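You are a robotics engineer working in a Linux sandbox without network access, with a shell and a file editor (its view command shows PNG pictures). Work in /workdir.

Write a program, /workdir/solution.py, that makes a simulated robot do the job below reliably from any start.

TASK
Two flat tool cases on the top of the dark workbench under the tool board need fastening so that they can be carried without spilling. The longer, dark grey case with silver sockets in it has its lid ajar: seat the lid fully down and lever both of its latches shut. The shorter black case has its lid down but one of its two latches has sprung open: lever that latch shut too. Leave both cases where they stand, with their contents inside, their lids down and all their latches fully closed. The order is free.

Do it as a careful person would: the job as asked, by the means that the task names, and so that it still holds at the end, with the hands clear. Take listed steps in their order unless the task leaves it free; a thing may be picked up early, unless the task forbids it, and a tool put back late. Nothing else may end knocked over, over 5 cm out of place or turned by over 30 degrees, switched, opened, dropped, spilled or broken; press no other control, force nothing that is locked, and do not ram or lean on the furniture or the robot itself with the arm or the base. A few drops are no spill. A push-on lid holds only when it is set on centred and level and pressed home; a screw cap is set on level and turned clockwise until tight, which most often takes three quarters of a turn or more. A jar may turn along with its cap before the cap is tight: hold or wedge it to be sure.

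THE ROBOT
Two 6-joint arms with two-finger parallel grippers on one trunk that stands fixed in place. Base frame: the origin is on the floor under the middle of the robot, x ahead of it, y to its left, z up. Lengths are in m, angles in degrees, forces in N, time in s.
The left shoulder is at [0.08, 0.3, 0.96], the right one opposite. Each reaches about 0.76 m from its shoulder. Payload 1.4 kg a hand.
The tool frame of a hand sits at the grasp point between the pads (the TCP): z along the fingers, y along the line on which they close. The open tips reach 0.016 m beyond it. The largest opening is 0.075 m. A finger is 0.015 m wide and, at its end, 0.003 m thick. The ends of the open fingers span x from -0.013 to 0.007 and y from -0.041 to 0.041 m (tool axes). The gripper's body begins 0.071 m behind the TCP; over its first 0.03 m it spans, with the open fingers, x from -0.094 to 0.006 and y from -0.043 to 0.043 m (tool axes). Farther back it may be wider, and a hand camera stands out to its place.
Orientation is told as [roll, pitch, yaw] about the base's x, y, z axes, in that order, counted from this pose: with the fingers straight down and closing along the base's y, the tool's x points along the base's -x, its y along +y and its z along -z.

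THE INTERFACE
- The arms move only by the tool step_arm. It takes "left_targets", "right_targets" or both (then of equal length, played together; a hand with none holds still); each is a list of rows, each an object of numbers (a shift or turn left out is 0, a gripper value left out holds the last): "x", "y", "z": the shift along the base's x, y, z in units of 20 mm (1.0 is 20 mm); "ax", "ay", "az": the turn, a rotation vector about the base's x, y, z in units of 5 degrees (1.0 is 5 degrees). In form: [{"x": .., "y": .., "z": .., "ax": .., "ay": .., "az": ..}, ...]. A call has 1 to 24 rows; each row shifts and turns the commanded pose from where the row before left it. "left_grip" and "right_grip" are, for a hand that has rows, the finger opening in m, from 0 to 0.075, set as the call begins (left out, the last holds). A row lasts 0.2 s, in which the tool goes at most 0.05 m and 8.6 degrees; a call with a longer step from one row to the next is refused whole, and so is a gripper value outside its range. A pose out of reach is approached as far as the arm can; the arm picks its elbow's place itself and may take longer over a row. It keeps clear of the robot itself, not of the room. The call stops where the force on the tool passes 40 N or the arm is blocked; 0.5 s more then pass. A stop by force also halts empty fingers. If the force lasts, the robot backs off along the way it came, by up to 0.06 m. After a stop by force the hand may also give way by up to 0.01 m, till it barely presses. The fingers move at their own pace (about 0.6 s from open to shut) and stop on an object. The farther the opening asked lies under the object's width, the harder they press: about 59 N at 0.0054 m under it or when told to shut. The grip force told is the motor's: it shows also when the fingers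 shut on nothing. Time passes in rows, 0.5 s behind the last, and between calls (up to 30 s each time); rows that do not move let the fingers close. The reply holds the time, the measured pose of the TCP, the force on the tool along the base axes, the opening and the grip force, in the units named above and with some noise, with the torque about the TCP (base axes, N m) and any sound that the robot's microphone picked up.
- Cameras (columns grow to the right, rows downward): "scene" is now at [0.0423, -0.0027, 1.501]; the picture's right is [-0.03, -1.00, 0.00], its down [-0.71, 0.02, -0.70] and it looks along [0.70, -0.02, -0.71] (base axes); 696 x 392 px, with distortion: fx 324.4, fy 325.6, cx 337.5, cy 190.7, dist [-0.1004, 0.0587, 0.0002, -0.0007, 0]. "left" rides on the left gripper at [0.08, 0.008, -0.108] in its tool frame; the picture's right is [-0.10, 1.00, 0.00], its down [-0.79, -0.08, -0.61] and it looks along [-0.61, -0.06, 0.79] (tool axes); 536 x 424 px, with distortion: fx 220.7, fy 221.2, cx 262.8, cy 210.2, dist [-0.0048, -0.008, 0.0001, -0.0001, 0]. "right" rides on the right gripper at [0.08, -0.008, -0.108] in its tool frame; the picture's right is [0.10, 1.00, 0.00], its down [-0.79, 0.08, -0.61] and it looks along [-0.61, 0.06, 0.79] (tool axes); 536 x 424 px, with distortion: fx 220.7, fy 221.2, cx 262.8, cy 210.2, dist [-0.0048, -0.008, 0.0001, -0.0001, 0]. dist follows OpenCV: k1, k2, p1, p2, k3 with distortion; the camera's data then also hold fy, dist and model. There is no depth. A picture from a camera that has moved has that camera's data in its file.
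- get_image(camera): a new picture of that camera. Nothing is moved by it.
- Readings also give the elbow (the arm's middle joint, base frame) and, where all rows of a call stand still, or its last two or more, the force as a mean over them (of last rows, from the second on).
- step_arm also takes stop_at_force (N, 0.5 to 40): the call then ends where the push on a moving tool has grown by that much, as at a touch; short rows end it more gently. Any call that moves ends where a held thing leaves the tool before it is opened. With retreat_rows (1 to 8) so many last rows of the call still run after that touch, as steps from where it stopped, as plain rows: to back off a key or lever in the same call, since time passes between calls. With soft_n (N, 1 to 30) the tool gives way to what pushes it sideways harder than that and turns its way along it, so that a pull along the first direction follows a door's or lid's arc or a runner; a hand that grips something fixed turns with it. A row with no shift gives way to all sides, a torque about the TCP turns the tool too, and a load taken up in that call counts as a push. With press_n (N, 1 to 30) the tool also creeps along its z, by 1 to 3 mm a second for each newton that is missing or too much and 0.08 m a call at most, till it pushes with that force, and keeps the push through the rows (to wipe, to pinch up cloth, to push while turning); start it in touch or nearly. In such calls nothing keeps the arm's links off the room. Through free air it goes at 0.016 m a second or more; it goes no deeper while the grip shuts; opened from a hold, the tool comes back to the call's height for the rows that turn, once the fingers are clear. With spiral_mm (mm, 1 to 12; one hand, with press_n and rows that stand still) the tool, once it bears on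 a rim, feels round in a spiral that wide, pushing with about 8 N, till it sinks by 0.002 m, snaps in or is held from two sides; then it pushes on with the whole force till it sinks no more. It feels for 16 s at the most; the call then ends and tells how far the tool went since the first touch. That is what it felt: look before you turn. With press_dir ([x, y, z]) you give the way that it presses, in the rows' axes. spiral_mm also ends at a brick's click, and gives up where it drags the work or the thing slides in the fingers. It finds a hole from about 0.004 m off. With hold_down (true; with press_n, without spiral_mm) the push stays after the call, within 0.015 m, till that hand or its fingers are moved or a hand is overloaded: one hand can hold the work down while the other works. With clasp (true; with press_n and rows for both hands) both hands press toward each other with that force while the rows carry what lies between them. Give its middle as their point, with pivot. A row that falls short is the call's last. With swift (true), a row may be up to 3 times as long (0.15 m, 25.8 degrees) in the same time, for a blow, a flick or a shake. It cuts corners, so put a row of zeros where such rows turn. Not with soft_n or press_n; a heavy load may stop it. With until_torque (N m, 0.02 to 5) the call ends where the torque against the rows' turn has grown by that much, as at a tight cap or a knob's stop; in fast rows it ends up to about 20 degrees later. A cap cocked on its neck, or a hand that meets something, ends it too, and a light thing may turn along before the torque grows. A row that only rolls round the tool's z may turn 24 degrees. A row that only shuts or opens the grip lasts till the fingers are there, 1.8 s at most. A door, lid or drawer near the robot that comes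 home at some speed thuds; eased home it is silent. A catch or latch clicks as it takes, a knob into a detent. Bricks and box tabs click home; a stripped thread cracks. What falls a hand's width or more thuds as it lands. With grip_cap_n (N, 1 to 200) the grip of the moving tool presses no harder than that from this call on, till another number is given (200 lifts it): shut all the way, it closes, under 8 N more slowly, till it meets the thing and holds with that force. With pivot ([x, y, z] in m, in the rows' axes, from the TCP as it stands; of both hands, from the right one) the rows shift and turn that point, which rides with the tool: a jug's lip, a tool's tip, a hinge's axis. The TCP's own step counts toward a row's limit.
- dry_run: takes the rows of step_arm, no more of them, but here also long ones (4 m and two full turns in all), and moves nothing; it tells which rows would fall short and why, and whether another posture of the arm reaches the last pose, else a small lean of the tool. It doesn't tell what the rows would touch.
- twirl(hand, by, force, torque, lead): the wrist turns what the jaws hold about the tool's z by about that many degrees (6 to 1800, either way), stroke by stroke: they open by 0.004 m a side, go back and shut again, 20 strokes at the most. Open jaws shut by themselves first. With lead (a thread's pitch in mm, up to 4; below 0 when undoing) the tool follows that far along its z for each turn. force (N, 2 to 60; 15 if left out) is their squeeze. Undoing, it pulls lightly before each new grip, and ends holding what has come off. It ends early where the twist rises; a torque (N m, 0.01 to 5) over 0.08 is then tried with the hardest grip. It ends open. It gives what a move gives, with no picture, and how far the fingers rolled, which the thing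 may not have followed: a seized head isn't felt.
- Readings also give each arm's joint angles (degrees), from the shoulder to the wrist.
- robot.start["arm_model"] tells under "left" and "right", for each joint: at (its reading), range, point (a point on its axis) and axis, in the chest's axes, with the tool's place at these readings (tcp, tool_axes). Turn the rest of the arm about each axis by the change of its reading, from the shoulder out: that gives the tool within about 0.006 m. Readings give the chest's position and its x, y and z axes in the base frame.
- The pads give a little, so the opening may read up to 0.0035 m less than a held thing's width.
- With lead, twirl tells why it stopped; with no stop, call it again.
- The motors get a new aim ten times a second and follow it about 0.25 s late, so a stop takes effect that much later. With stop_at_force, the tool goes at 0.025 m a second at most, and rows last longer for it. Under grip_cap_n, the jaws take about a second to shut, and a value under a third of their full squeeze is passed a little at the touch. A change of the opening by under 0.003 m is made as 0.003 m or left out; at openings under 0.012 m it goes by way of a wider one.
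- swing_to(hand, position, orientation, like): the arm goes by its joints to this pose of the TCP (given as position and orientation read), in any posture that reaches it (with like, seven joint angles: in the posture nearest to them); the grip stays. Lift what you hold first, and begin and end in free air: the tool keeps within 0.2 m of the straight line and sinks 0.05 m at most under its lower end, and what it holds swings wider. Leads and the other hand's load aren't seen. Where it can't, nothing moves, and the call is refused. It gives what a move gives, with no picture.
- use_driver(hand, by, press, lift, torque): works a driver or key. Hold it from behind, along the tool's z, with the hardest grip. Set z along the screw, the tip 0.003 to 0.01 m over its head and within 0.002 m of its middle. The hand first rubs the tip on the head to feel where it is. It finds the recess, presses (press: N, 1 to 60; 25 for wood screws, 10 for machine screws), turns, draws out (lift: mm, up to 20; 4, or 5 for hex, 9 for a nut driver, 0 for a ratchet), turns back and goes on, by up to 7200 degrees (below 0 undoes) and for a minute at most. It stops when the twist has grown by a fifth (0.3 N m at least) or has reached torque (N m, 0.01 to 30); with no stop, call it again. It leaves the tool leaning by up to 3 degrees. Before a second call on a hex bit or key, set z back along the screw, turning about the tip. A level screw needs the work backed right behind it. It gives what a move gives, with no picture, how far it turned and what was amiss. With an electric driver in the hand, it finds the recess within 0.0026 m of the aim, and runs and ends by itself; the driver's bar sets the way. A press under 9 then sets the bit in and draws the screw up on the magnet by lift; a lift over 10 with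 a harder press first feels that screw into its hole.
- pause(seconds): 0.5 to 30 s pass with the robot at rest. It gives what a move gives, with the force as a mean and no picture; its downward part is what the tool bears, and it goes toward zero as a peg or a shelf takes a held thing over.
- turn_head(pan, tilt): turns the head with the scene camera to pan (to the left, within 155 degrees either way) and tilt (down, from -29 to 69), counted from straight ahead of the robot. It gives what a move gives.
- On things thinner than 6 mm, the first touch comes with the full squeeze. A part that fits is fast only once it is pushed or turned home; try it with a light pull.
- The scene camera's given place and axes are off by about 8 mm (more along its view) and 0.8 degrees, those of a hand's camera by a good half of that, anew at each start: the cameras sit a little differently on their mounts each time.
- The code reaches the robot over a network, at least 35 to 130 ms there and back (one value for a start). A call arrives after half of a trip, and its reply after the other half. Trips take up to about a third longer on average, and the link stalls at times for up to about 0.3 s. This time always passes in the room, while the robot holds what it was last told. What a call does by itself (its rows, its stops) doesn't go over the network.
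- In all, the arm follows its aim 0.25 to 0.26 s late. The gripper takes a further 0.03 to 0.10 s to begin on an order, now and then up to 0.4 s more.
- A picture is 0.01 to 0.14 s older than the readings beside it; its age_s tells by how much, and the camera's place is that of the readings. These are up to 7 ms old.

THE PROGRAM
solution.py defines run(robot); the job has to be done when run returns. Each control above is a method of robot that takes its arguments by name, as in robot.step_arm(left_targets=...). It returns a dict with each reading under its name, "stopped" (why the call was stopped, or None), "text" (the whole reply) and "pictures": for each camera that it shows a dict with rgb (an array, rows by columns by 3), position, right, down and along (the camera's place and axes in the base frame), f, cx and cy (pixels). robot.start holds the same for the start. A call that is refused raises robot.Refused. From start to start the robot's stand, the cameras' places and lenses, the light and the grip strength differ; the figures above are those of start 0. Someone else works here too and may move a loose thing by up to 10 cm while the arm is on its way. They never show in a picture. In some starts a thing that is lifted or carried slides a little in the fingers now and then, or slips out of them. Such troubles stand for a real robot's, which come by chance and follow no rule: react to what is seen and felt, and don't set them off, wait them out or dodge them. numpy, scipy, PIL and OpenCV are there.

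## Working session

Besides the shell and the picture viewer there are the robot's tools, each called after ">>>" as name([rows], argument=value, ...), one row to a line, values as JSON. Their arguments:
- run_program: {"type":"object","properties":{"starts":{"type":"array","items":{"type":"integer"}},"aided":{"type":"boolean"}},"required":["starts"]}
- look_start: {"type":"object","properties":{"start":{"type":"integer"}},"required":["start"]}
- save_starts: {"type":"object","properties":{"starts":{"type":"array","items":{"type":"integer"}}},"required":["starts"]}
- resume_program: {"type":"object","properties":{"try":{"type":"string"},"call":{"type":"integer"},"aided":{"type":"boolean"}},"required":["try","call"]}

Start 0 reads:
time: 0.0
left_position: [0.3983, 0.2996, 0.8857]
left_orientation: [-0.1, -0.4, -0.3]
left_contact_force: [-0.6, 0.4, -0.1]
left_torque: [-0.03, -0.02, -0.01]
left_gripper_width: 0.0749
left_gripper_force: 0.2
left_joint angles: [0.1, 26.6, 0.0, 93.1, 59.9, 89.9, -0.2]
left_elbow: [0.1981, 0.2999, 1.196]
right_position: [0.3977, -0.2998, 0.8845]
right_orientation: [-0.4, -0.3, 0.5]
right_contact_force: [-0.6, 0.4, 0.0]
right_torque: [-0.02, 0.02, -0.01]
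right_gripper_width: 0.0749
right_gripper_force: 0.0
right_joint angles: [0.3, 26.7, 0.0, 93.4, 59.7, 90.4, -0.3]
right_elbow: [0.1989, -0.2991, 1.1961]
chest position: [0.0001, -0.0, 0.9597]
chest axes: [[1.0, 0.0, 0.0], [0.0, 1.0, 0.0], [0.0, 0.0, 1.0]]
head pan, tilt: [-1.8, 45.4]
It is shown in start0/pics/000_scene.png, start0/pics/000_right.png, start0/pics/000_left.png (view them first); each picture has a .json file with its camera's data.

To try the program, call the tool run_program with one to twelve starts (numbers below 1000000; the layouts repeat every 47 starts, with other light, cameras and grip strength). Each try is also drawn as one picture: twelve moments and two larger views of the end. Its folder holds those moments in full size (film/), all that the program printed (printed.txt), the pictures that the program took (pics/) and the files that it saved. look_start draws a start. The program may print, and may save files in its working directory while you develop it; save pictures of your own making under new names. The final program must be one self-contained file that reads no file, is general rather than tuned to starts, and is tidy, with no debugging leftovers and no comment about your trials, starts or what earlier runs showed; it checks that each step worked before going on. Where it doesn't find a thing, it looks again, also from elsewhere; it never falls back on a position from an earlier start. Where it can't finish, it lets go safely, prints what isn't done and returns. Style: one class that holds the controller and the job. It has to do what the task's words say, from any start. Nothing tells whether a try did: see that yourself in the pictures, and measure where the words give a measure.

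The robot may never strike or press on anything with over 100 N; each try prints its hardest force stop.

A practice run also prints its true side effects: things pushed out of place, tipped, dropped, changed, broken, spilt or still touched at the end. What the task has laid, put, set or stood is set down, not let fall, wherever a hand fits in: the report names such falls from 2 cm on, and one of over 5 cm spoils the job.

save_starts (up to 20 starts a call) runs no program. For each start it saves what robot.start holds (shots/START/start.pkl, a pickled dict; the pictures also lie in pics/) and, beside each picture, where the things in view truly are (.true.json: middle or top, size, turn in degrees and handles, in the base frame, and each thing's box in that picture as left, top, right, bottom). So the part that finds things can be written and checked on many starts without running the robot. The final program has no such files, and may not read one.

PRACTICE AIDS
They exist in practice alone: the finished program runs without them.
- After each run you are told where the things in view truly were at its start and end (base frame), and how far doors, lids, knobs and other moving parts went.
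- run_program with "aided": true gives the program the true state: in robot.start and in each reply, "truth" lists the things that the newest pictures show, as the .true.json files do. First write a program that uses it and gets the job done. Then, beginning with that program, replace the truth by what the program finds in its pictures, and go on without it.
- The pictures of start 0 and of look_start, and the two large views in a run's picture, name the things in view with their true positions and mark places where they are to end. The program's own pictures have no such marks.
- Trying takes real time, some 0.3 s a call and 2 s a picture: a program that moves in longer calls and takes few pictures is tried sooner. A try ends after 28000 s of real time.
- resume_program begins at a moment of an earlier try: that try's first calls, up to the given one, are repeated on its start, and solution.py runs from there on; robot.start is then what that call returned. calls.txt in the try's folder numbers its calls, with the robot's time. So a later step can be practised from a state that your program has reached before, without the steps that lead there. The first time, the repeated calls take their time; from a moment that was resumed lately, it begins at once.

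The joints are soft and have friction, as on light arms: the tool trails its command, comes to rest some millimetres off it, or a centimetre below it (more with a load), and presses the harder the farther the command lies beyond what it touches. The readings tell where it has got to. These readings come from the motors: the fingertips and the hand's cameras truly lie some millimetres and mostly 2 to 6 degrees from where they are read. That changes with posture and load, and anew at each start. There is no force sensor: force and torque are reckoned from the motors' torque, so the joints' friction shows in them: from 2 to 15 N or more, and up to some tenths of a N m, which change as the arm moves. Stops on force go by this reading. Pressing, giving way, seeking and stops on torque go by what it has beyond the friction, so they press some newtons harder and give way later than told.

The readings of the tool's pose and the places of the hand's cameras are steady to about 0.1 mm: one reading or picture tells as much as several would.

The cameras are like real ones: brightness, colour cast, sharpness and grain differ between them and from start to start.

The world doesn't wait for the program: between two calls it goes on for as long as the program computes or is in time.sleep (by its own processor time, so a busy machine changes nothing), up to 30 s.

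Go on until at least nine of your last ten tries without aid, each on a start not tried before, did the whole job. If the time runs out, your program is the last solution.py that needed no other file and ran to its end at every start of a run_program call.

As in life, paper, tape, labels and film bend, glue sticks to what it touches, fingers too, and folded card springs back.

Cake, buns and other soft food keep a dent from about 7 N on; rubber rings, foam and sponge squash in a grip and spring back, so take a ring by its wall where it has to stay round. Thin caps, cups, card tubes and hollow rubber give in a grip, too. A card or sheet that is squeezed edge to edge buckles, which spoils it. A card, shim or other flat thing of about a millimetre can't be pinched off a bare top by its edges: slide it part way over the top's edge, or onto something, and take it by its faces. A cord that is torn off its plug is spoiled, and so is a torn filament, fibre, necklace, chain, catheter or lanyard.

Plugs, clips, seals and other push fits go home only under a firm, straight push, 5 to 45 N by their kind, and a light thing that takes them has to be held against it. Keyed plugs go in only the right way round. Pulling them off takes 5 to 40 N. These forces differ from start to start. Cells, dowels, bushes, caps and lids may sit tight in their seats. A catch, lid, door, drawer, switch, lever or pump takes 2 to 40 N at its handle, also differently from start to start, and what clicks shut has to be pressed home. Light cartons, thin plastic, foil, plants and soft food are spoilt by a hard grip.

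```bash
cd /workdir; ls -laR . | head -50; cat start0/pics/*.json
```

```text
.:
total 16
drwxr-xr-x  4 agent agent 4096 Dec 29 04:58 .
drwxr-xr-x 22 root  root  4096 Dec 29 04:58 ..
drwxr-xr-x  2 agent agent 4096 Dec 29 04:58 pics
drwxr-xr-x  3 agent agent 4096 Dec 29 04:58 start0

./pics:
total 8
drwxr-xr-x 2 agent agent 4096 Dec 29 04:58 .
drwxr-xr-x 4 agent agent 4096 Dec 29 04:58 ..

./start0:
total 12
drwxr-xr-x 3 agent agent 4096 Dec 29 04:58 .
drwxr-xr-x 4 agent agent 4096 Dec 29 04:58 ..
drwxr-xr-x 2 agent agent 4096 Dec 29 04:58 pics

./start0/pics:
total 976
drwxr-xr-x 2 agent agent   4096 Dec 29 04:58 .
drwxr-xr-x 3 agent agent   4096 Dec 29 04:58 ..
-rw-r--r-- 1 agent agent    277 Jan  1  1970 000_left.json
-rw-r--r-- 1 agent agent 278470 Jan  1  1970 000_left.png
-rw-r--r-- 1 agent agent    279 Jan  1  1970 000_right.json
-rw-r--r-- 1 agent agent 260126 Jan  1  1970 000_right.png
-rw-r--r-- 1 agent agent    276 Jan  1  1970 000_scene.json
-rw-r--r-- 1 agent agent 436486 Jan  1  1970 000_scene.png
{"position": [0.3181, 0.3076, 0.9932], "right": [0.1019, 0.9948, -0.0005], "down": [0.7827, -0.0799, 0.6173], "along": [0.614, -0.0633, -0.7868], "f": 220.7, "cx": 262.8, "cy": 210.2, "fy": 221.2, "dist": [-0.0048, -0.008, 0.0001, -0.0001, 0], "model": "radial", "age_s": 0.05}{"position": [0.3173, -0.3076, 0.9921], "right": [-0.1069, 0.9943, -0.0067], "down": [0.7833, 0.0884, 0.6153], "along": [0.6124, 0.0606, -0.7882], "f": 220.7, "cx": 262.8, "cy": 210.2, "fy": 221.2, "dist": [-0.0048, -0.008, 0.0001, -0.0001, 0], "model": "radial", "age_s": 0.047}{"position": [0.0423, -0.0027, 1.501], "right": [-0.0308, -0.9995, 0.0], "down": [-0.712, 0.022, -0.7018], "along": [0.7015, -0.0216, -0.7123], "f": 324.4, "cx": 337.5, "cy": 190.7, "fy": 325.6, "dist": [-0.1004, 0.0587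, 0.0002, -0.0007, 0], "model": "radial", "age_s": 0.023}
```

View /workdir/start0/pics/000_scene.png

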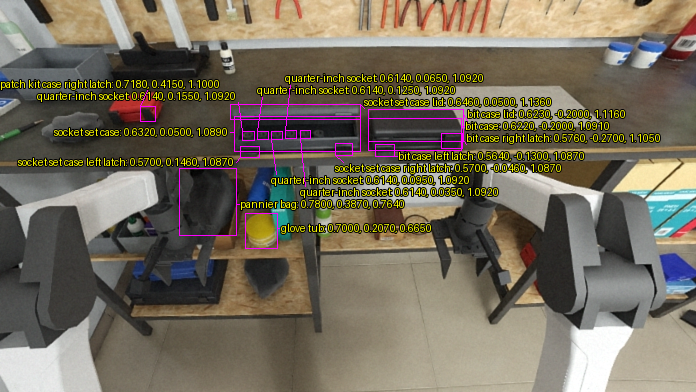

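View /workdir/start0/pics/000_right.png

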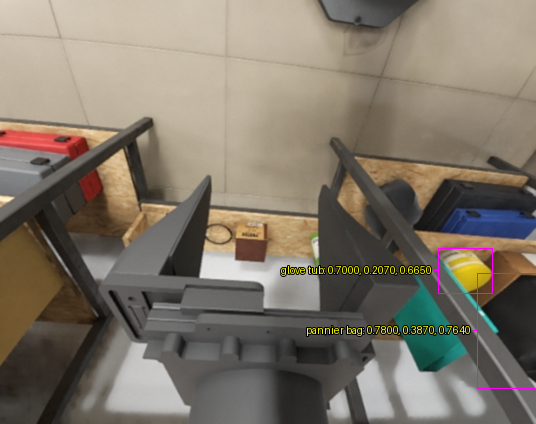

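View /workdir/start0/pics/000_left.png

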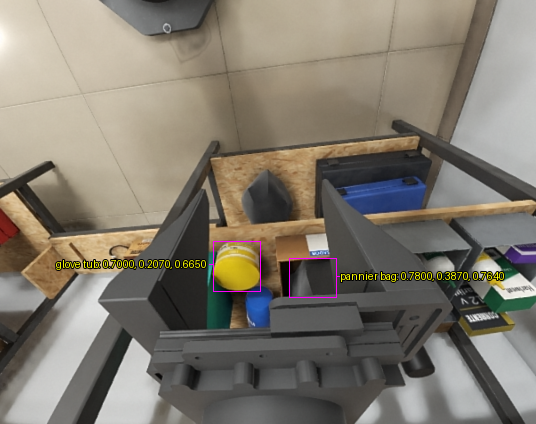

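>>> save_starts(starts=[0,1,2,3,4,5,6,7,8,9,10,11,12,13,14,15,16,17,18,19])

```text
shots/0: start.pkl, pics/000_scene.true.json, pics/000_right.true.json, pics/000_left.true.json
shots/1: start.pkl, pics/000_scene.true.json, pics/000_right.true.json, pics/000_left.true.json
shots/2: start.pkl, pics/000_scene.true.json, pics/000_right.true.json, pics/000_left.true.json
shots/3: start.pkl, pics/000_scene.true.json, pics/000_right.true.json, pics/000_left.true.json
shots/4: start.pkl, pics/000_scene.true.json, pics/000_right.true.json, pics/000_left.true.json
shots/5: start.pkl, pics/000_scene.true.json, pics/000_right.true.json, pics/000_left.true.json
shots/6: start.pkl, pics/000_scene.true.json, pics/000_right.true.json, pics/000_left.true.json
shots/7: start.pkl, pics/000_scene.true.json, pics/000_right.true.json, pics/000_left.true.json
shots/8: start.pkl, pics/000_scene.true.json, pics/000_right.true.json, pics/000_left.true.json
shots/9: start.pkl, pics/000_scene.true.json, pics/000_right.true.json, pics/000_left.true.json
shots/10: start.pkl, pics/000_scene.true.json, pics/000_right.true.json, pics/000_left.true.json
shots/11: start.pkl, pics/000_scene.true.json, pics/000_right.true.json, pics/000_left.true.json
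shots/12: start.pkl, pics/000_scene.true.json, pics/000_right.true.json, pics/000_left.true.json
shots/13: start.pkl, pics/000_scene.true.json, pics/000_right.true.json, pics/000_left.true.json
shots/14: start.pkl, pics/000_scene.true.json, pics/000_right.true.json, pics/000_left.true.json
shots/15: start.pkl, pics/000_scene.true.json, pics/000_right.true.json, pics/000_left.true.json
shots/16: start.pkl, pics/000_scene.true.json, pics/000_right.true.json, pics/000_left.true.json
shots/17: start.pkl, pics/000_scene.true.json, pics/000_right.true.json, pics/000_left.true.json
shots/18: start.pkl, pics/000_scene.true.json, pics/000_right.true.json, pics/000_left.true.json
shots/19: start.pkl, pics/000_scene.true.json, pics/000_right.true.json, pics/000_left.true.json
```

>>> look_start(start=1)

```text
time: 0.0
left_position: [0.3931, 0.2999, 0.8906]
left_orientation: [0.4, 1.0, -0.6]
left_contact_force: [0.4, 0.3, -0.1]
left_torque: [-0.01, 0.03, 0.01]
left_gripper_width: 0.075
left_gripper_force: 0.0
left_joint angles: [0.3, 26.5, 0.0, 92.5, 62.0, 90.4, -0.3]
left_elbow: [0.198, 0.299, 1.1962]
right_position: [0.3933, -0.2999, 0.8845]
right_orientation: [-0.3, 0.8, 0.4]
right_contact_force: [0.0, -0.2, -0.2]
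right_torque: [0.02, -0.01, 0.04]
right_gripper_width: 0.075
right_gripper_force: 0.1
right_joint angles: [0.2, 26.8, 0.0, 93.5, 60.6, 90.3, -0.2]
right_elbow: [0.1989, -0.299, 1.1958]
chest position: [0.0, -0.0, 0.9601]
chest axes: [[1.0, 0.0, 0.0], [0.0, 1.0, 0.0], [0.0, 0.0, 1.0]]
head pan, tilt: [-5.7, 37.1]
pictures: runs/002_start1/pics/000_scene.png, runs/002_start1/pics/000_right.png, runs/002_start1/pics/000_left.png
```

```bash
cd /workdir; ls shots/0 shots/0/pics; python3 -c "
import json
for t in json.load(open('shots/0/pics/000_scene.true.json')) if isinstance(json.load(open('shots/0/pics/000_scene.true.json')),list) else [json.load(open('shots/0/pics/000_scene.true.json'))]: print(t)
"; python3 -c "
import pickle
d=pickle.load(open('shots/0/start.pkl','rb'))
for k,v in d.items():
    if k!='pictures': print(k, repr(v))
for k,v in d['pictures'].items(): print(k,{a:(b if a!='rgb' else b.shape) for a,b in v.items()})
"; nproc; free -g; python3 -V; pip list 2>/dev/null
```

```text
shots/0:
pics
start.pkl

shots/0/pics:
000_left.json
000_left.png
000_left.true.json
000_right.json
000_right.png
000_right.true.json
000_scene.json
000_scene.png
000_scene.true.json
{'time_s': 0.0, 'things': [{'name': 'bit case left latch', 'centre': [0.564, -0.13, 1.087], 'handles': [[0.554, -0.13, 1.087]], 'moves': 'turns', 'axis': [0.0, -1.0, 0.0], 'pivot': [0.582, -0.13, 1.089], 'now': 80.0, 'shut_open': [0.0, 80.0], 'box': [375, 144, 394, 156]}, {'name': 'socket set case lid', 'centre': [0.646, 0.05, 1.136], 'handles': [[0.607, 0.05, 1.158]], 'moves': 'turns', 'axis': [0.0, 1.0, 0.0], 'pivot': [0.68, 0.05, 1.104], 'now': 29.7, 'shut_open': [0.0, 105.0], 'box': [230, 104, 360, 119]}, {'name': 'socket set case left latch', 'centre': [0.57, 0.146, 1.087], 'handles': [[0.56, 0.146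, 1.089]], 'moves': 'turns', 'axis': [0.0, -1.0, 0.0], 'pivot': [0.587, 0.146, 1.089], 'now': 80.0, 'shut_open': [0.0, 80.0], 'box': [240, 146, 259, 157]}, {'name': 'socket set case right latch', 'centre': [0.57, -0.046, 1.087], 'handles': [[0.56, -0.046, 1.089]], 'moves': 'turns', 'axis': [0.0, -1.0, 0.0], 'pivot': [0.587, -0.046, 1.089], 'now': 80.0, 'shut_open': [0.0, 80.0], 'box': [335, 143, 352, 155]}, {'name': 'bit case right latch', 'centre': [0.576, -0.27, 1.105], 'handles': [[0.575, -0.27, 1.116]], 'moves': 'turns', 'axis': [0.0, -1.0, 0.0], 'pivot': [0.582, -0.27, 1.089], 'now': 0.0, 'shut_open': [0.0, 80.0], 'box': [441, 133, 462, 148]}, {'name': 'bit case', 'centre': [0.622, -0.2, 1.091], 'size': [0.19, 0.086, 0.029], 'yaw': -90.0, 'tilt': 2, 'foot_top_z': [1.075, 1.107], 'box': [368, 118, 461, 150]}, {'name': 'quarter-inch socket', 'centre': [0.614, 0.155, 1.092], 'size': [0.02, 0.02, 0.02], 'yaw': -90.0, 'tilt': 0, 'foot_top_z': [1.082, 1.102], 'box': [242, 131, 254, 140]}, {'name': 'bit case lid', 'centre': [0.623, -0.2, 1.116], 'handles': [[0.583, -0.2, 1.115]], 'moves': 'turns', 'axis': [0.0, 1.0, 0.0], 'pivot': [0.664, -0.2, 1.108], 'now': -0.0, 'shut_open': [0.0, 105.0], 'box': [368, 109, 463, 141]}, {'name': 'quarter-inch socket', 'centre': [0.614, 0.125, 1.092], 'size': [0.02, 0.02, 0.02], 'yaw': -90.0, 'tilt': 0, 'foot_top_z': [1.082, 1.102], 'box': [257, 131, 268, 139]}, {'name': 'quarter-inch socket', 'centre': [0.614, 0.095, 1.092], 'size': [0.02, 0.02, 0.02], 'yaw': -90.0, 'tilt': 0, 'foot_top_z': [1.082, 1.102], 'box': [271, 131, 282, 139]}, {'name': 'quarter-inch socket', 'centre': [0.614, 0.065, 1.092], 'size': [0.02, 0.02, 0.02], 'yaw': -90.0, 'tilt': 0, 'foot_top_z': [1.082, 1.102], 'box': [285, 130, 296, 138]}, {'name': 'glove tub', 'centre':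 [0.7, 0.207, 0.665], 'size': [0.097, 0.097, 0.06], 'yaw': -90.0, 'tilt': 0, 'foot_top_z': [0.635, 0.695], 'box': [245, 213, 277, 248]}, {'name': 'socket set case', 'centre': [0.632, 0.05, 1.089], 'size': [0.26, 0.096, 0.029], 'yaw': -90.0, 'tilt': 0, 'foot_top_z': [1.075, 1.104], 'box': [234, 116, 360, 151]}, {'name': 'quarter-inch socket', 'centre': [0.614, 0.035, 1.092], 'size': [0.02, 0.02, 0.02], 'yaw': -90.0, 'tilt': 0, 'foot_top_z': [1.082, 1.102], 'box': [300, 130, 310, 138]}, {'name': 'patch kit case right latch', 'centre': [0.718, 0.415, 1.1], 'handles': [[0.718, 0.415, 1.11]], 'moves': 'turns', 'axis': [0.14, -0.99, 0.0], 'pivot': [0.723, 0.416, 1.083], 'now': 0.0, 'shut_open': [0.0, 80.0], 'box': [140, 106, 155, 121]}, {'name': 'pannier bag', 'centre': [0.78, 0.387, 0.764], 'size': [0.16, 0.225, 0.25], 'yaw': -90.0, 'tilt': 0, 'foot_top_z': [0.639, 0.889], 'box': [179, 168, 236, 235]}]}
stopped None
text 'time: 0.0\nleft_position: [0.3983, 0.2996, 0.8857]\nleft_orientation: [-0.1, -0.4, -0.3]\nleft_contact_force: [-0.6, 0.4, -0.1]\nleft_torque: [-0.03, -0.02, -0.01]\nleft_gripper_width: 0.0749\nleft_gripper_force: 0.2\nleft_joint angles: [0.1, 26.6, 0.0, 93.1, 59.9, 89.9, -0.2]\nleft_elbow: [0.1981, 0.2999, 1.196]\nright_position: [0.3977, -0.2998, 0.8845]\nright_orientation: [-0.4, -0.3, 0.5]\nright_contact_force: [-0.6, 0.4, 0.0]\nright_torque: [-0.02, 0.02, -0.01]\nright_gripper_width: 0.0749\nright_gripper_force: 0.0\nright_joint angles: [0.3, 26.7, 0.0, 93.4, 59.7, 90.4, -0.3]\nright_elbow: [0.1989, -0.2991, 1.1961]\nchest position: [0.0001, -0.0, 0.9597]\nchest axes: [[1.0, 0.0, 0.0], [0.0, 1.0, 0.0], [0.0, 0.0, 1.0]]\nhead pan, tilt: [-1.8, 45.4]'
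time 0.0
left_position [0.3983, 0.2996, 0.8857]
left_orientation [-0.1, -0.4, -0.3]
left_contact_force [-0.6, 0.4, -0.1]
left_torque [-0.03, -0.02, -0.01]
left_gripper_width 0.0749
left_gripper_force 0.2
left_joint angles [0.1, 26.6, 0.0, 93.1, 59.9, 89.9, -0.2]
left_elbow [0.1981, 0.2999, 1.196]
right_position [0.3977, -0.2998, 0.8845]
right_orientation [-0.4, -0.3, 0.5]
right_contact_force [-0.6, 0.4, 0.0]
right_torque [-0.02, 0.02, -0.01]
right_gripper_width 0.0749
right_gripper_force 0.0
right_joint angles [0.3, 26.7, 0.0, 93.4, 59.7, 90.4, -0.3]
right_elbow [0.1989, -0.2991, 1.1961]
chest position [0.0001, -0.0, 0.9597]
chest axes [[1.0, 0.0, 0.0], [0.0, 1.0, 0.0], [0.0, 0.0, 1.0]]
head pan, tilt [-1.8, 45.4]
arm_model {'left': {'at': [0.07, 26.65, 0.0, 93.1, 59.88, 89.92, -0.19], 'range': [[-148.0, 173.0], [-88.0, 118.0], [0.0, 0.0], [2.0, 175.0], [-88.0, 88.0], [2.0, 178.0], [-118.0, 118.0]], 'point': [[0.06, 0.3, -0.0409], [0.08, 0.2999, 0.0], [0.08, 0.2999, 0.0], [0.1984, 0.2998, 0.236], [0.4409, 0.2995, 0.1665], [0.4809, 0.2995, 0.0927], [0.4416, 0.2995, 0.0572]], 'axis': [[0.0, 0.0, -1.0], [0.0013, 1.0, 0.0], [0.0, 0.0, 0.0], [0.0013, 1.0, 0.0], [0.0013, 1.0, 0.0], [1.0, -0.0013, 0.0064], [-0.0064, 0.0014, 1.0]], 'slides': [False, False, False, False, False, False, False], 'tcp': [0.3984, 0.2995, -0.0741], 'tool_axes': [[-1.0, 0.0045, -0.0064], [0.0045, 1.0, -0.0014], [0.0064, -0.0014, -1.0]]}, 'right': {'at': [0.26, 26.68, 0.0, 93.38, 59.68, 90.36, -0.28], 'range': [[-148.0, 173.0], [-88.0, 118.0], [0.0, 0.0], [2.0, 175.0], [-88.0, 88.0], [2.0, 178.0], [-118.0, 118.0]], 'point': [[0.06, -0.3, -0.0409], [0.08, -0.2999, 0.0], [0.08, -0.2999, 0.0], [0.1985, -0.2994, 0.2359], [0.4406, -0.2983, 0.1651], [0.4805, -0.2981, 0.0913], [0.4411, -0.2985, 0.0558]], 'axis':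 [[0.0, 0.0, 1.0], [-0.0045, 1.0, 0.0], [0.0, 0.0, 0.0], [-0.0045, 1.0, 0.0], [-0.0045, 1.0, 0.0], [-1.0, -0.0045, -0.0045], [0.0045, -0.0062, -1.0]], 'slides': [False, False, False, False, False, False, False], 'tcp': [0.3977, -0.2997, -0.0754], 'tool_axes': [[-0.9999, -0.0094, -0.0045], [-0.0093, 0.9999, -0.0062], [0.0045, -0.0062, -1.0]]}}
scene {'position': array([ 0.0423, -0.0027,  1.501 ]), 'right': array([-0.0308, -0.9995,  0.    ]), 'down': array([-0.712 ,  0.022 , -0.7018]), 'along': array([ 0.7015, -0.0216, -0.7123]), 'f': 324.4, 'cx': 337.5, 'cy': 190.7, 'fy': 325.6, 'dist': array([-0.1004,  0.0587,  0.0002, -0.0007,  0.    ]), 'model': 'radial', 'age_s': 0.023, 'rgb': (392, 696, 3)}
right {'position': array([ 0.3173, -0.3076,  0.9921]), 'right': array([-0.1069,  0.9943, -0.0067]), 'down': array([0.7833, 0.0884, 0.6153]), 'along': array([ 0.6124,  0.0606, -0.7882]), 'f': 220.7, 'cx': 262.8, 'cy': 210.2, 'fy': 221.2, 'dist': array([-0.0048, -0.008 ,  0.0001, -0.0001,  0.    ]), 'model': 'radial', 'age_s': 0.047, 'rgb': (424, 536, 3)}
left {'position': array([0.3181, 0.3076, 0.9932]), 'right': array([ 1.019e-01,  9.948e-01, -5.000e-04]), 'down': array([ 0.7827, -0.0799,  0.6173]), 'along': array([ 0.614 , -0.0633, -0.7868]), 'f': 220.7, 'cx': 262.8, 'cy': 210.2, 'fy': 221.2, 'dist': array([-0.0048, -0.008 ,  0.0001, -0.0001,  0.    ]), 'model': 'radial', 'age_s': 0.05, 'rgb': (424, 536, 3)}
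2
               total        used        free      shared  buff/cache   available
Mem:               3           0           3           0           0           3
Swap:              0           0           0
Python 3.13.15
```

View /workdir/runs/002_start1/pics/000_scene.png

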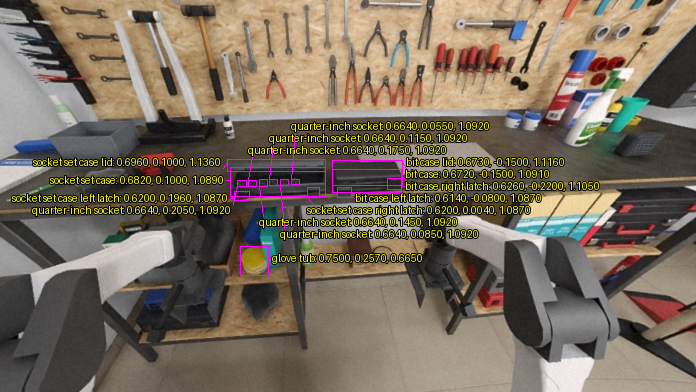

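>>> save_starts(starts=[20,21,22,23,24,25,26,27,28,29,30,31,32,33,34,35,36,37,38,39])

```text
shots/20: start.pkl, pics/000_scene.true.json, pics/000_right.true.json, pics/000_left.true.json
shots/21: start.pkl, pics/000_scene.true.json, pics/000_right.true.json, pics/000_left.true.json
shots/22: start.pkl, pics/000_scene.true.json, pics/000_right.true.json, pics/000_left.true.json
shots/23: start.pkl, pics/000_scene.true.json, pics/000_right.true.json, pics/000_left.true.json
shots/24: start.pkl, pics/000_scene.true.json, pics/000_right.true.json, pics/000_left.true.json
shots/25: start.pkl, pics/000_scene.true.json, pics/000_right.true.json, pics/000_left.true.json
shots/26: start.pkl, pics/000_scene.true.json, pics/000_right.true.json, pics/000_left.true.json
shots/27: start.pkl, pics/000_scene.true.json, pics/000_right.true.json, pics/000_left.true.json
shots/28: start.pkl, pics/000_scene.true.json, pics/000_right.true.json, pics/000_left.true.json
shots/29: start.pkl, pics/000_scene.true.json, pics/000_right.true.json, pics/000_left.true.json
shots/30: start.pkl, pics/000_scene.true.json, pics/000_right.true.json, pics/000_left.true.json
shots/31: start.pkl, pics/000_scene.true.json, pics/000_right.true.json, pics/000_left.true.json
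shots/32: start.pkl, pics/000_scene.true.json, pics/000_right.true.json, pics/000_left.true.json
shots/33: start.pkl, pics/000_scene.true.json, pics/000_right.true.json, pics/000_left.true.json
shots/34: start.pkl, pics/000_scene.true.json, pics/000_right.true.json, pics/000_left.true.json
shots/35: start.pkl, pics/000_scene.true.json, pics/000_right.true.json, pics/000_left.true.json
shots/36: start.pkl, pics/000_scene.true.json, pics/000_right.true.json, pics/000_left.true.json
shots/37: start.pkl, pics/000_scene.true.json, pics/000_right.true.json, pics/000_left.true.json
shots/38: start.pkl, pics/000_scene.true.json, pics/000_right.true.json, pics/000_left.true.json
shots/39: start.pkl, pics/000_scene.true.json, pics/000_right.true.json, pics/000_left.true.json
```

```bash
cd /workdir; cat > tab.py <<'E'
import json,pickle
for s in range(40):
    T=json.load(open(f'shots/{s}/pics/000_scene.true.json'))['things']
    d=pickle.load(open(f'shots/{s}/start.pkl','rb'))
    g={t['name']:t for t in T}
    o=f"{s:2d} head{d['head pan, tilt']} f{d['pictures']['scene']['f']:.0f} "
    for n in ['socket set case','bit case']:
        t=g.get(n)
        if t: o+=f"| {t['centre']} {t['size']} yaw{t['yaw']} t{t['tilt']} {t['foot_top_z']} "
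        l=g.get(n+' lid'); o+=f"lid {l['now'] if l else None} "
        for k in ['left','right']:
            l=g.get(f'{n} {k} latch'); o+=f"{l['now'] if l else None} "
    print(o)
names=set()
for s in range(40):
    for t in json.load(open(f'shots/{s}/pics/000_scene.true.json'))['things']: names.add(t['name'])
print(names)
E
python3 tab.py; python3 -c "import numpy,scipy,cv2,PIL;print(numpy.__version__,scipy.__version__,cv2.__version__,PIL.__version__)"; python3 -c "import matplotlib"; python3 -c "import mujoco"
```

```text
 0 head[-1.8, 45.4] f324 | [0.632, 0.05, 1.089] [0.26, 0.096, 0.029] yaw-90.0 t0 [1.075, 1.104] lid 29.7 80.0 80.0 | [0.622, -0.2, 1.091] [0.19, 0.086, 0.029] yaw-90.0 t2 [1.075, 1.107] lid -0.0 80.0 0.0 
 1 head[-5.7, 37.1] f264 | [0.682, 0.1, 1.089] [0.26, 0.096, 0.029] yaw-90.0 t0 [1.075, 1.104] lid 29.7 80.0 80.0 | [0.672, -0.15, 1.091] [0.19, 0.086, 0.029] yaw-90.0 t2 [1.075, 1.107] lid -0.0 80.0 0.0 
 2 head[2.9, 34.9] f306 lid 29.7 80.0 80.0 | [0.722, -0.2, 1.091] [0.19, 0.086, 0.029] yaw-90.0 t2 [1.075, 1.107] lid -0.0 80.0 0.0 
 3 head[-14.1, 28.6] f266 | [0.682, 0.05, 1.089] [0.26, 0.096, 0.029] yaw-90.0 t0 [1.075, 1.104] lid 29.7 80.0 80.0 | [0.672, -0.2, 1.091] [0.19, 0.086, 0.029] yaw-90.0 t2 [1.075, 1.107] lid -0.0 80.0 0.0 
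 4 head[-5.9, 35.3] f266 lid 29.7 80.0 80.0 | [0.672, -0.25, 1.091] [0.19, 0.086, 0.029] yaw-90.0 t2 [1.075, 1.107] lid -0.0 80.0 0.0 
 5 head[0.3, 32.2] f332 | [0.632, 0.05, 1.089] [0.26, 0.096, 0.029] yaw-90.0 t0 [1.075, 1.104] lid 29.7 80.0 80.0 | [0.622, -0.2, 1.091] [0.19, 0.086, 0.029] yaw-90.0 t2 [1.075, 1.107] lid -0.0 80.0 0.0 
 6 head[23.1, 39.4] f264 | [0.682, 0.1, 1.089] [0.26, 0.096, 0.029] yaw-90.0 t0 [1.075, 1.104] lid 29.7 80.0 80.0 | [0.672, -0.15, 1.091] [0.19, 0.086, 0.029] yaw-90.0 t2 [1.075, 1.107] lid -0.0 80.0 0.0 
 7 head[12.9, 30.9] f330 lid 29.7 80.0 80.0 | [0.722, -0.2, 1.091] [0.19, 0.086, 0.029] yaw-90.0 t2 [1.075, 1.107] lid -0.0 80.0 0.0 
 8 head[-6.5, 45.5] f273 | [0.682, 0.05, 1.089] [0.26, 0.096, 0.029] yaw-90.0 t0 [1.075, 1.104] lid 29.7 80.0 80.0 | [0.672, -0.2, 1.091] [0.19, 0.086, 0.029] yaw-90.0 t2 [1.075, 1.107] lid -0.0 80.0 0.0 
 9 head[11.8, 28.7] f278 lid 29.7 80.0 80.0 | [0.672, -0.25, 1.091] [0.19, 0.086, 0.029] yaw-90.0 t2 [1.075, 1.107] lid -0.0 80.0 0.0 
10 head[-9.5, 47.9] f281 | [0.632, 0.05, 1.089] [0.26, 0.096, 0.029] yaw-90.0 t0 [1.075, 1.104] lid 29.7 80.0 80.0 | [0.622, -0.2, 1.091] [0.19, 0.086, 0.029] yaw-90.0 t2 [1.075, 1.107] lid -0.0 80.0 0.0 
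11 head[3.5, 32.7] f329 | [0.682, 0.1, 1.089] [0.26, 0.096, 0.029] yaw-90.0 t0 [1.075, 1.104] lid 29.7 80.0 80.0 | [0.672, -0.15, 1.091] [0.19, 0.086, 0.029] yaw-90.0 t2 [1.075, 1.107] lid -0.0 80.0 0.0 
12 head[8.7, 29.0] f260 lid 29.7 80.0 80.0 | [0.722, -0.2, 1.091] [0.19, 0.086, 0.029] yaw-90.0 t2 [1.075, 1.107] lid -0.0 80.0 0.0 
13 head[0.4, 44.4] f263 | [0.682, 0.05, 1.089] [0.26, 0.096, 0.029] yaw-90.0 t0 [1.075, 1.104] lid 29.7 80.0 80.0 | [0.672, -0.2, 1.091] [0.19, 0.086, 0.029] yaw-90.0 t2 [1.075, 1.107] lid -0.0 80.0 0.0 
14 head[-9.7, 33.7] f349 lid 29.7 80.0 80.0 | [0.672, -0.25, 1.091] [0.19, 0.086, 0.029] yaw-90.0 t2 [1.075, 1.107] lid -0.0 80.0 0.0 
15 head[-0.6, 32.2] f309 | [0.632, 0.05, 1.089] [0.26, 0.096, 0.029] yaw-90.0 t0 [1.075, 1.104] lid 29.7 80.0 80.0 | [0.622, -0.2, 1.091] [0.19, 0.086, 0.029] yaw-90.0 t2 [1.075, 1.107] lid -0.0 80.0 0.0 
16 head[21.2, 44.1] f280 | [0.682, 0.1, 1.089] [0.26, 0.096, 0.029] yaw-90.0 t0 [1.075, 1.104] lid 29.7 80.0 80.0 | [0.672, -0.15, 1.091] [0.19, 0.086, 0.029] yaw-90.0 t2 [1.075, 1.107] lid -0.0 80.0 0.0 
17 head[12.5, 26.8] f343 lid 29.7 80.0 80.0 | [0.722, -0.2, 1.091] [0.19, 0.086, 0.029] yaw-90.0 t2 [1.075, 1.107] lid -0.0 80.0 0.0 
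18 head[12.1, 42.2] f349 | [0.682, 0.05, 1.089] [0.26, 0.096, 0.029] yaw-90.0 t0 [1.075, 1.104] lid 29.7 80.0 80.0 | [0.672, -0.2, 1.091] [0.19, 0.086, 0.029] yaw-90.0 t2 [1.075, 1.107] lid -0.0 80.0 0.0 
19 head[-7.5, 31.8] f316 lid 29.7 80.0 80.0 | [0.672, -0.25, 1.091] [0.19, 0.086, 0.029] yaw-90.0 t2 [1.075, 1.107] lid -0.0 80.0 0.0 
20 head[12.5, 34.0] f339 | [0.632, 0.05, 1.089] [0.26, 0.096, 0.029] yaw-90.0 t0 [1.075, 1.104] lid 29.7 80.0 80.0 | [0.622, -0.2, 1.091] [0.19, 0.086, 0.029] yaw-90.0 t2 [1.075, 1.107] lid -0.0 80.0 0.0 
21 head[13.1, 26.8] f285 | [0.682, 0.1, 1.089] [0.26, 0.096, 0.029] yaw-90.0 t0 [1.075, 1.104] lid 29.7 80.0 80.0 | [0.672, -0.15, 1.091] [0.19, 0.086, 0.029] yaw-90.0 t2 [1.075, 1.107] lid -0.0 80.0 0.0 
22 head[-9.0, 27.8] f283 lid 29.7 80.0 80.0 | [0.722, -0.2, 1.091] [0.19, 0.086, 0.029] yaw-90.0 t2 [1.075, 1.107] lid -0.0 80.0 0.0 
23 head[-14.2, 41.0] f258 | [0.682, 0.05, 1.089] [0.26, 0.096, 0.029] yaw-90.0 t0 [1.075, 1.104] lid 29.7 80.0 80.0 | [0.672, -0.2, 1.091] [0.19, 0.086, 0.029] yaw-90.0 t2 [1.075, 1.107] lid -0.0 80.0 0.0 
24 head[11.3, 28.9] f339 lid 29.7 80.0 80.0 | [0.672, -0.25, 1.091] [0.19, 0.086, 0.029] yaw-90.0 t2 [1.075, 1.107] lid -0.0 80.0 0.0 
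25 head[1.6, 29.5] f282 | [0.682, 0.1, 1.089] [0.26, 0.096, 0.029] yaw-90.0 t0 [1.075, 1.104] lid 29.7 80.0 80.0 | [0.672, -0.15, 1.091] [0.19, 0.086, 0.029] yaw-90.0 t2 [1.075, 1.107] lid -0.0 80.0 0.0 
26 head[-12.6, 43.0] f287 lid 29.7 80.0 80.0 | [0.722, -0.2, 1.091] [0.19, 0.086, 0.029] yaw-90.0 t2 [1.075, 1.107] lid -0.0 80.0 0.0 
27 head[14.1, 36.0] f302 | [0.682, 0.05, 1.089] [0.26, 0.096, 0.029] yaw-90.0 t0 [1.075, 1.104] lid 29.7 80.0 80.0 | [0.672, -0.2, 1.091] [0.19, 0.086, 0.029] yaw-90.0 t2 [1.075, 1.107] lid -0.0 80.0 0.0 
28 head[4.8, 45.1] f284 lid 29.7 80.0 80.0 | [0.672, -0.25, 1.091] [0.19, 0.086, 0.029] yaw-90.0 t2 [1.075, 1.107] lid -0.0 80.0 0.0 
29 head[20.5, 41.6] f323 | [0.682, 0.1, 1.089] [0.26, 0.096, 0.029] yaw-90.0 t0 [1.075, 1.104] lid 29.7 80.0 80.0 | [0.672, -0.15, 1.091] [0.19, 0.086, 0.029] yaw-90.0 t2 [1.075, 1.107] lid -0.0 80.0 0.0 
30 head[-13.6, 37.5] f259 lid 29.7 80.0 80.0 | [0.722, -0.2, 1.091] [0.19, 0.086, 0.029] yaw-90.0 t2 [1.075, 1.107] lid -0.0 80.0 0.0 
31 head[10.8, 27.8] f305 | [0.682, 0.05, 1.089] [0.26, 0.096, 0.029] yaw-90.0 t0 [1.075, 1.104] lid 29.7 80.0 80.0 | [0.672, -0.2, 1.091] [0.19, 0.086, 0.029] yaw-90.0 t2 [1.075, 1.107] lid -0.0 80.0 0.0 
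32 head[1.0, 32.7] f350 lid 29.7 80.0 80.0 | [0.672, -0.25, 1.091] [0.19, 0.086, 0.029] yaw-90.0 t2 [1.075, 1.107] lid -0.0 80.0 0.0 
33 head[4.9, 43.0] f292 | [0.682, 0.05, 1.089] [0.26, 0.096, 0.029] yaw-90.0 t0 [1.075, 1.104] lid 29.7 80.0 80.0 | [0.672, -0.2, 1.091] [0.19, 0.086, 0.029] yaw-90.0 t2 [1.075, 1.107] lid -0.0 80.0 0.0 
34 head[-4.7, 38.4] f291 lid 29.7 80.0 80.0 | [0.672, -0.25, 1.091] [0.19, 0.086, 0.029] yaw-90.0 t2 [1.075, 1.107] lid -0.0 80.0 0.0 
35 head[-6.2, 39.6] f323 | [0.682, 0.05, 1.089] [0.26, 0.096, 0.029] yaw-90.0 t0 [1.075, 1.104] lid 29.7 80.0 80.0 | [0.672, -0.2, 1.091] [0.19, 0.086, 0.029] yaw-90.0 t2 [1.075, 1.107] lid -0.0 80.0 0.0 
36 head[-5.8, 27.1] f272 lid 29.7 80.0 80.0 | [0.672, -0.25, 1.091] [0.19, 0.086, 0.029] yaw-90.0 t2 [1.075, 1.107] lid -0.0 80.0 0.0 
37 head[-17.5, 35.5] f260 | [0.682, 0.05, 1.089] [0.26, 0.096, 0.029] yaw-90.0 t0 [1.075, 1.104] lid 29.7 80.0 80.0 | [0.672, -0.2, 1.091] [0.19, 0.086, 0.029] yaw-90.0 t2 [1.075, 1.107] lid -0.0 80.0 0.0 
38 head[-11.1, 34.1] f260 lid 29.7 80.0 80.0 | [0.672, -0.25, 1.091] [0.19, 0.086, 0.029] yaw-90.0 t2 [1.075, 1.107] lid -0.0 80.0 0.0 
39 head[12.7, 40.0] f306 | [0.682, 0.05, 1.089] [0.26, 0.096, 0.029] yaw-90.0 t0 [1.075, 1.104] lid 29.7 80.0 80.0 | [0.672, -0.2, 1.091] [0.19, 0.086, 0.029] yaw-90.0 t2 [1.075, 1.107] lid -0.0 80.0 0.0 
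{'bit case left latch', 'bit case right latch', 'patch kit case left latch', 'socket set case left latch', 'socket set case', 'quarter-inch socket', 'patch kit case right latch', 'bit case', 'socket set case lid', 'glove tub', 'boxed brake pads', 'pannier bag', 'socket set case right latch', 'bit case lid'}
2.3.5 1.16.1 4.12.0 12.3.0Traceback (most recent call last):
  File "<string>", line 1, in <module>
    import matplotlib
ModuleNotFoundError: No module named 'matplotlib'
```

```bash
cd /workdir; mkdir -p v; python3 -c "
import pickle,cv2,numpy as np
d=pickle.load(open('shots/0/start.pkl','rb'))
im=d['pictures']['scene']['rgb'][:,:,::-1]
cv2.imwrite('v/a.png',cv2.resize(im[70:180,210:490],None,fx=5,fy=5,interpolation=cv2.INTER_CUBIC))
cv2.imwrite('v/b.png',cv2.resize(im,None,fx=2,fy=2,interpolation=cv2.INTER_CUBIC))
"
```

```text
(no output)
```

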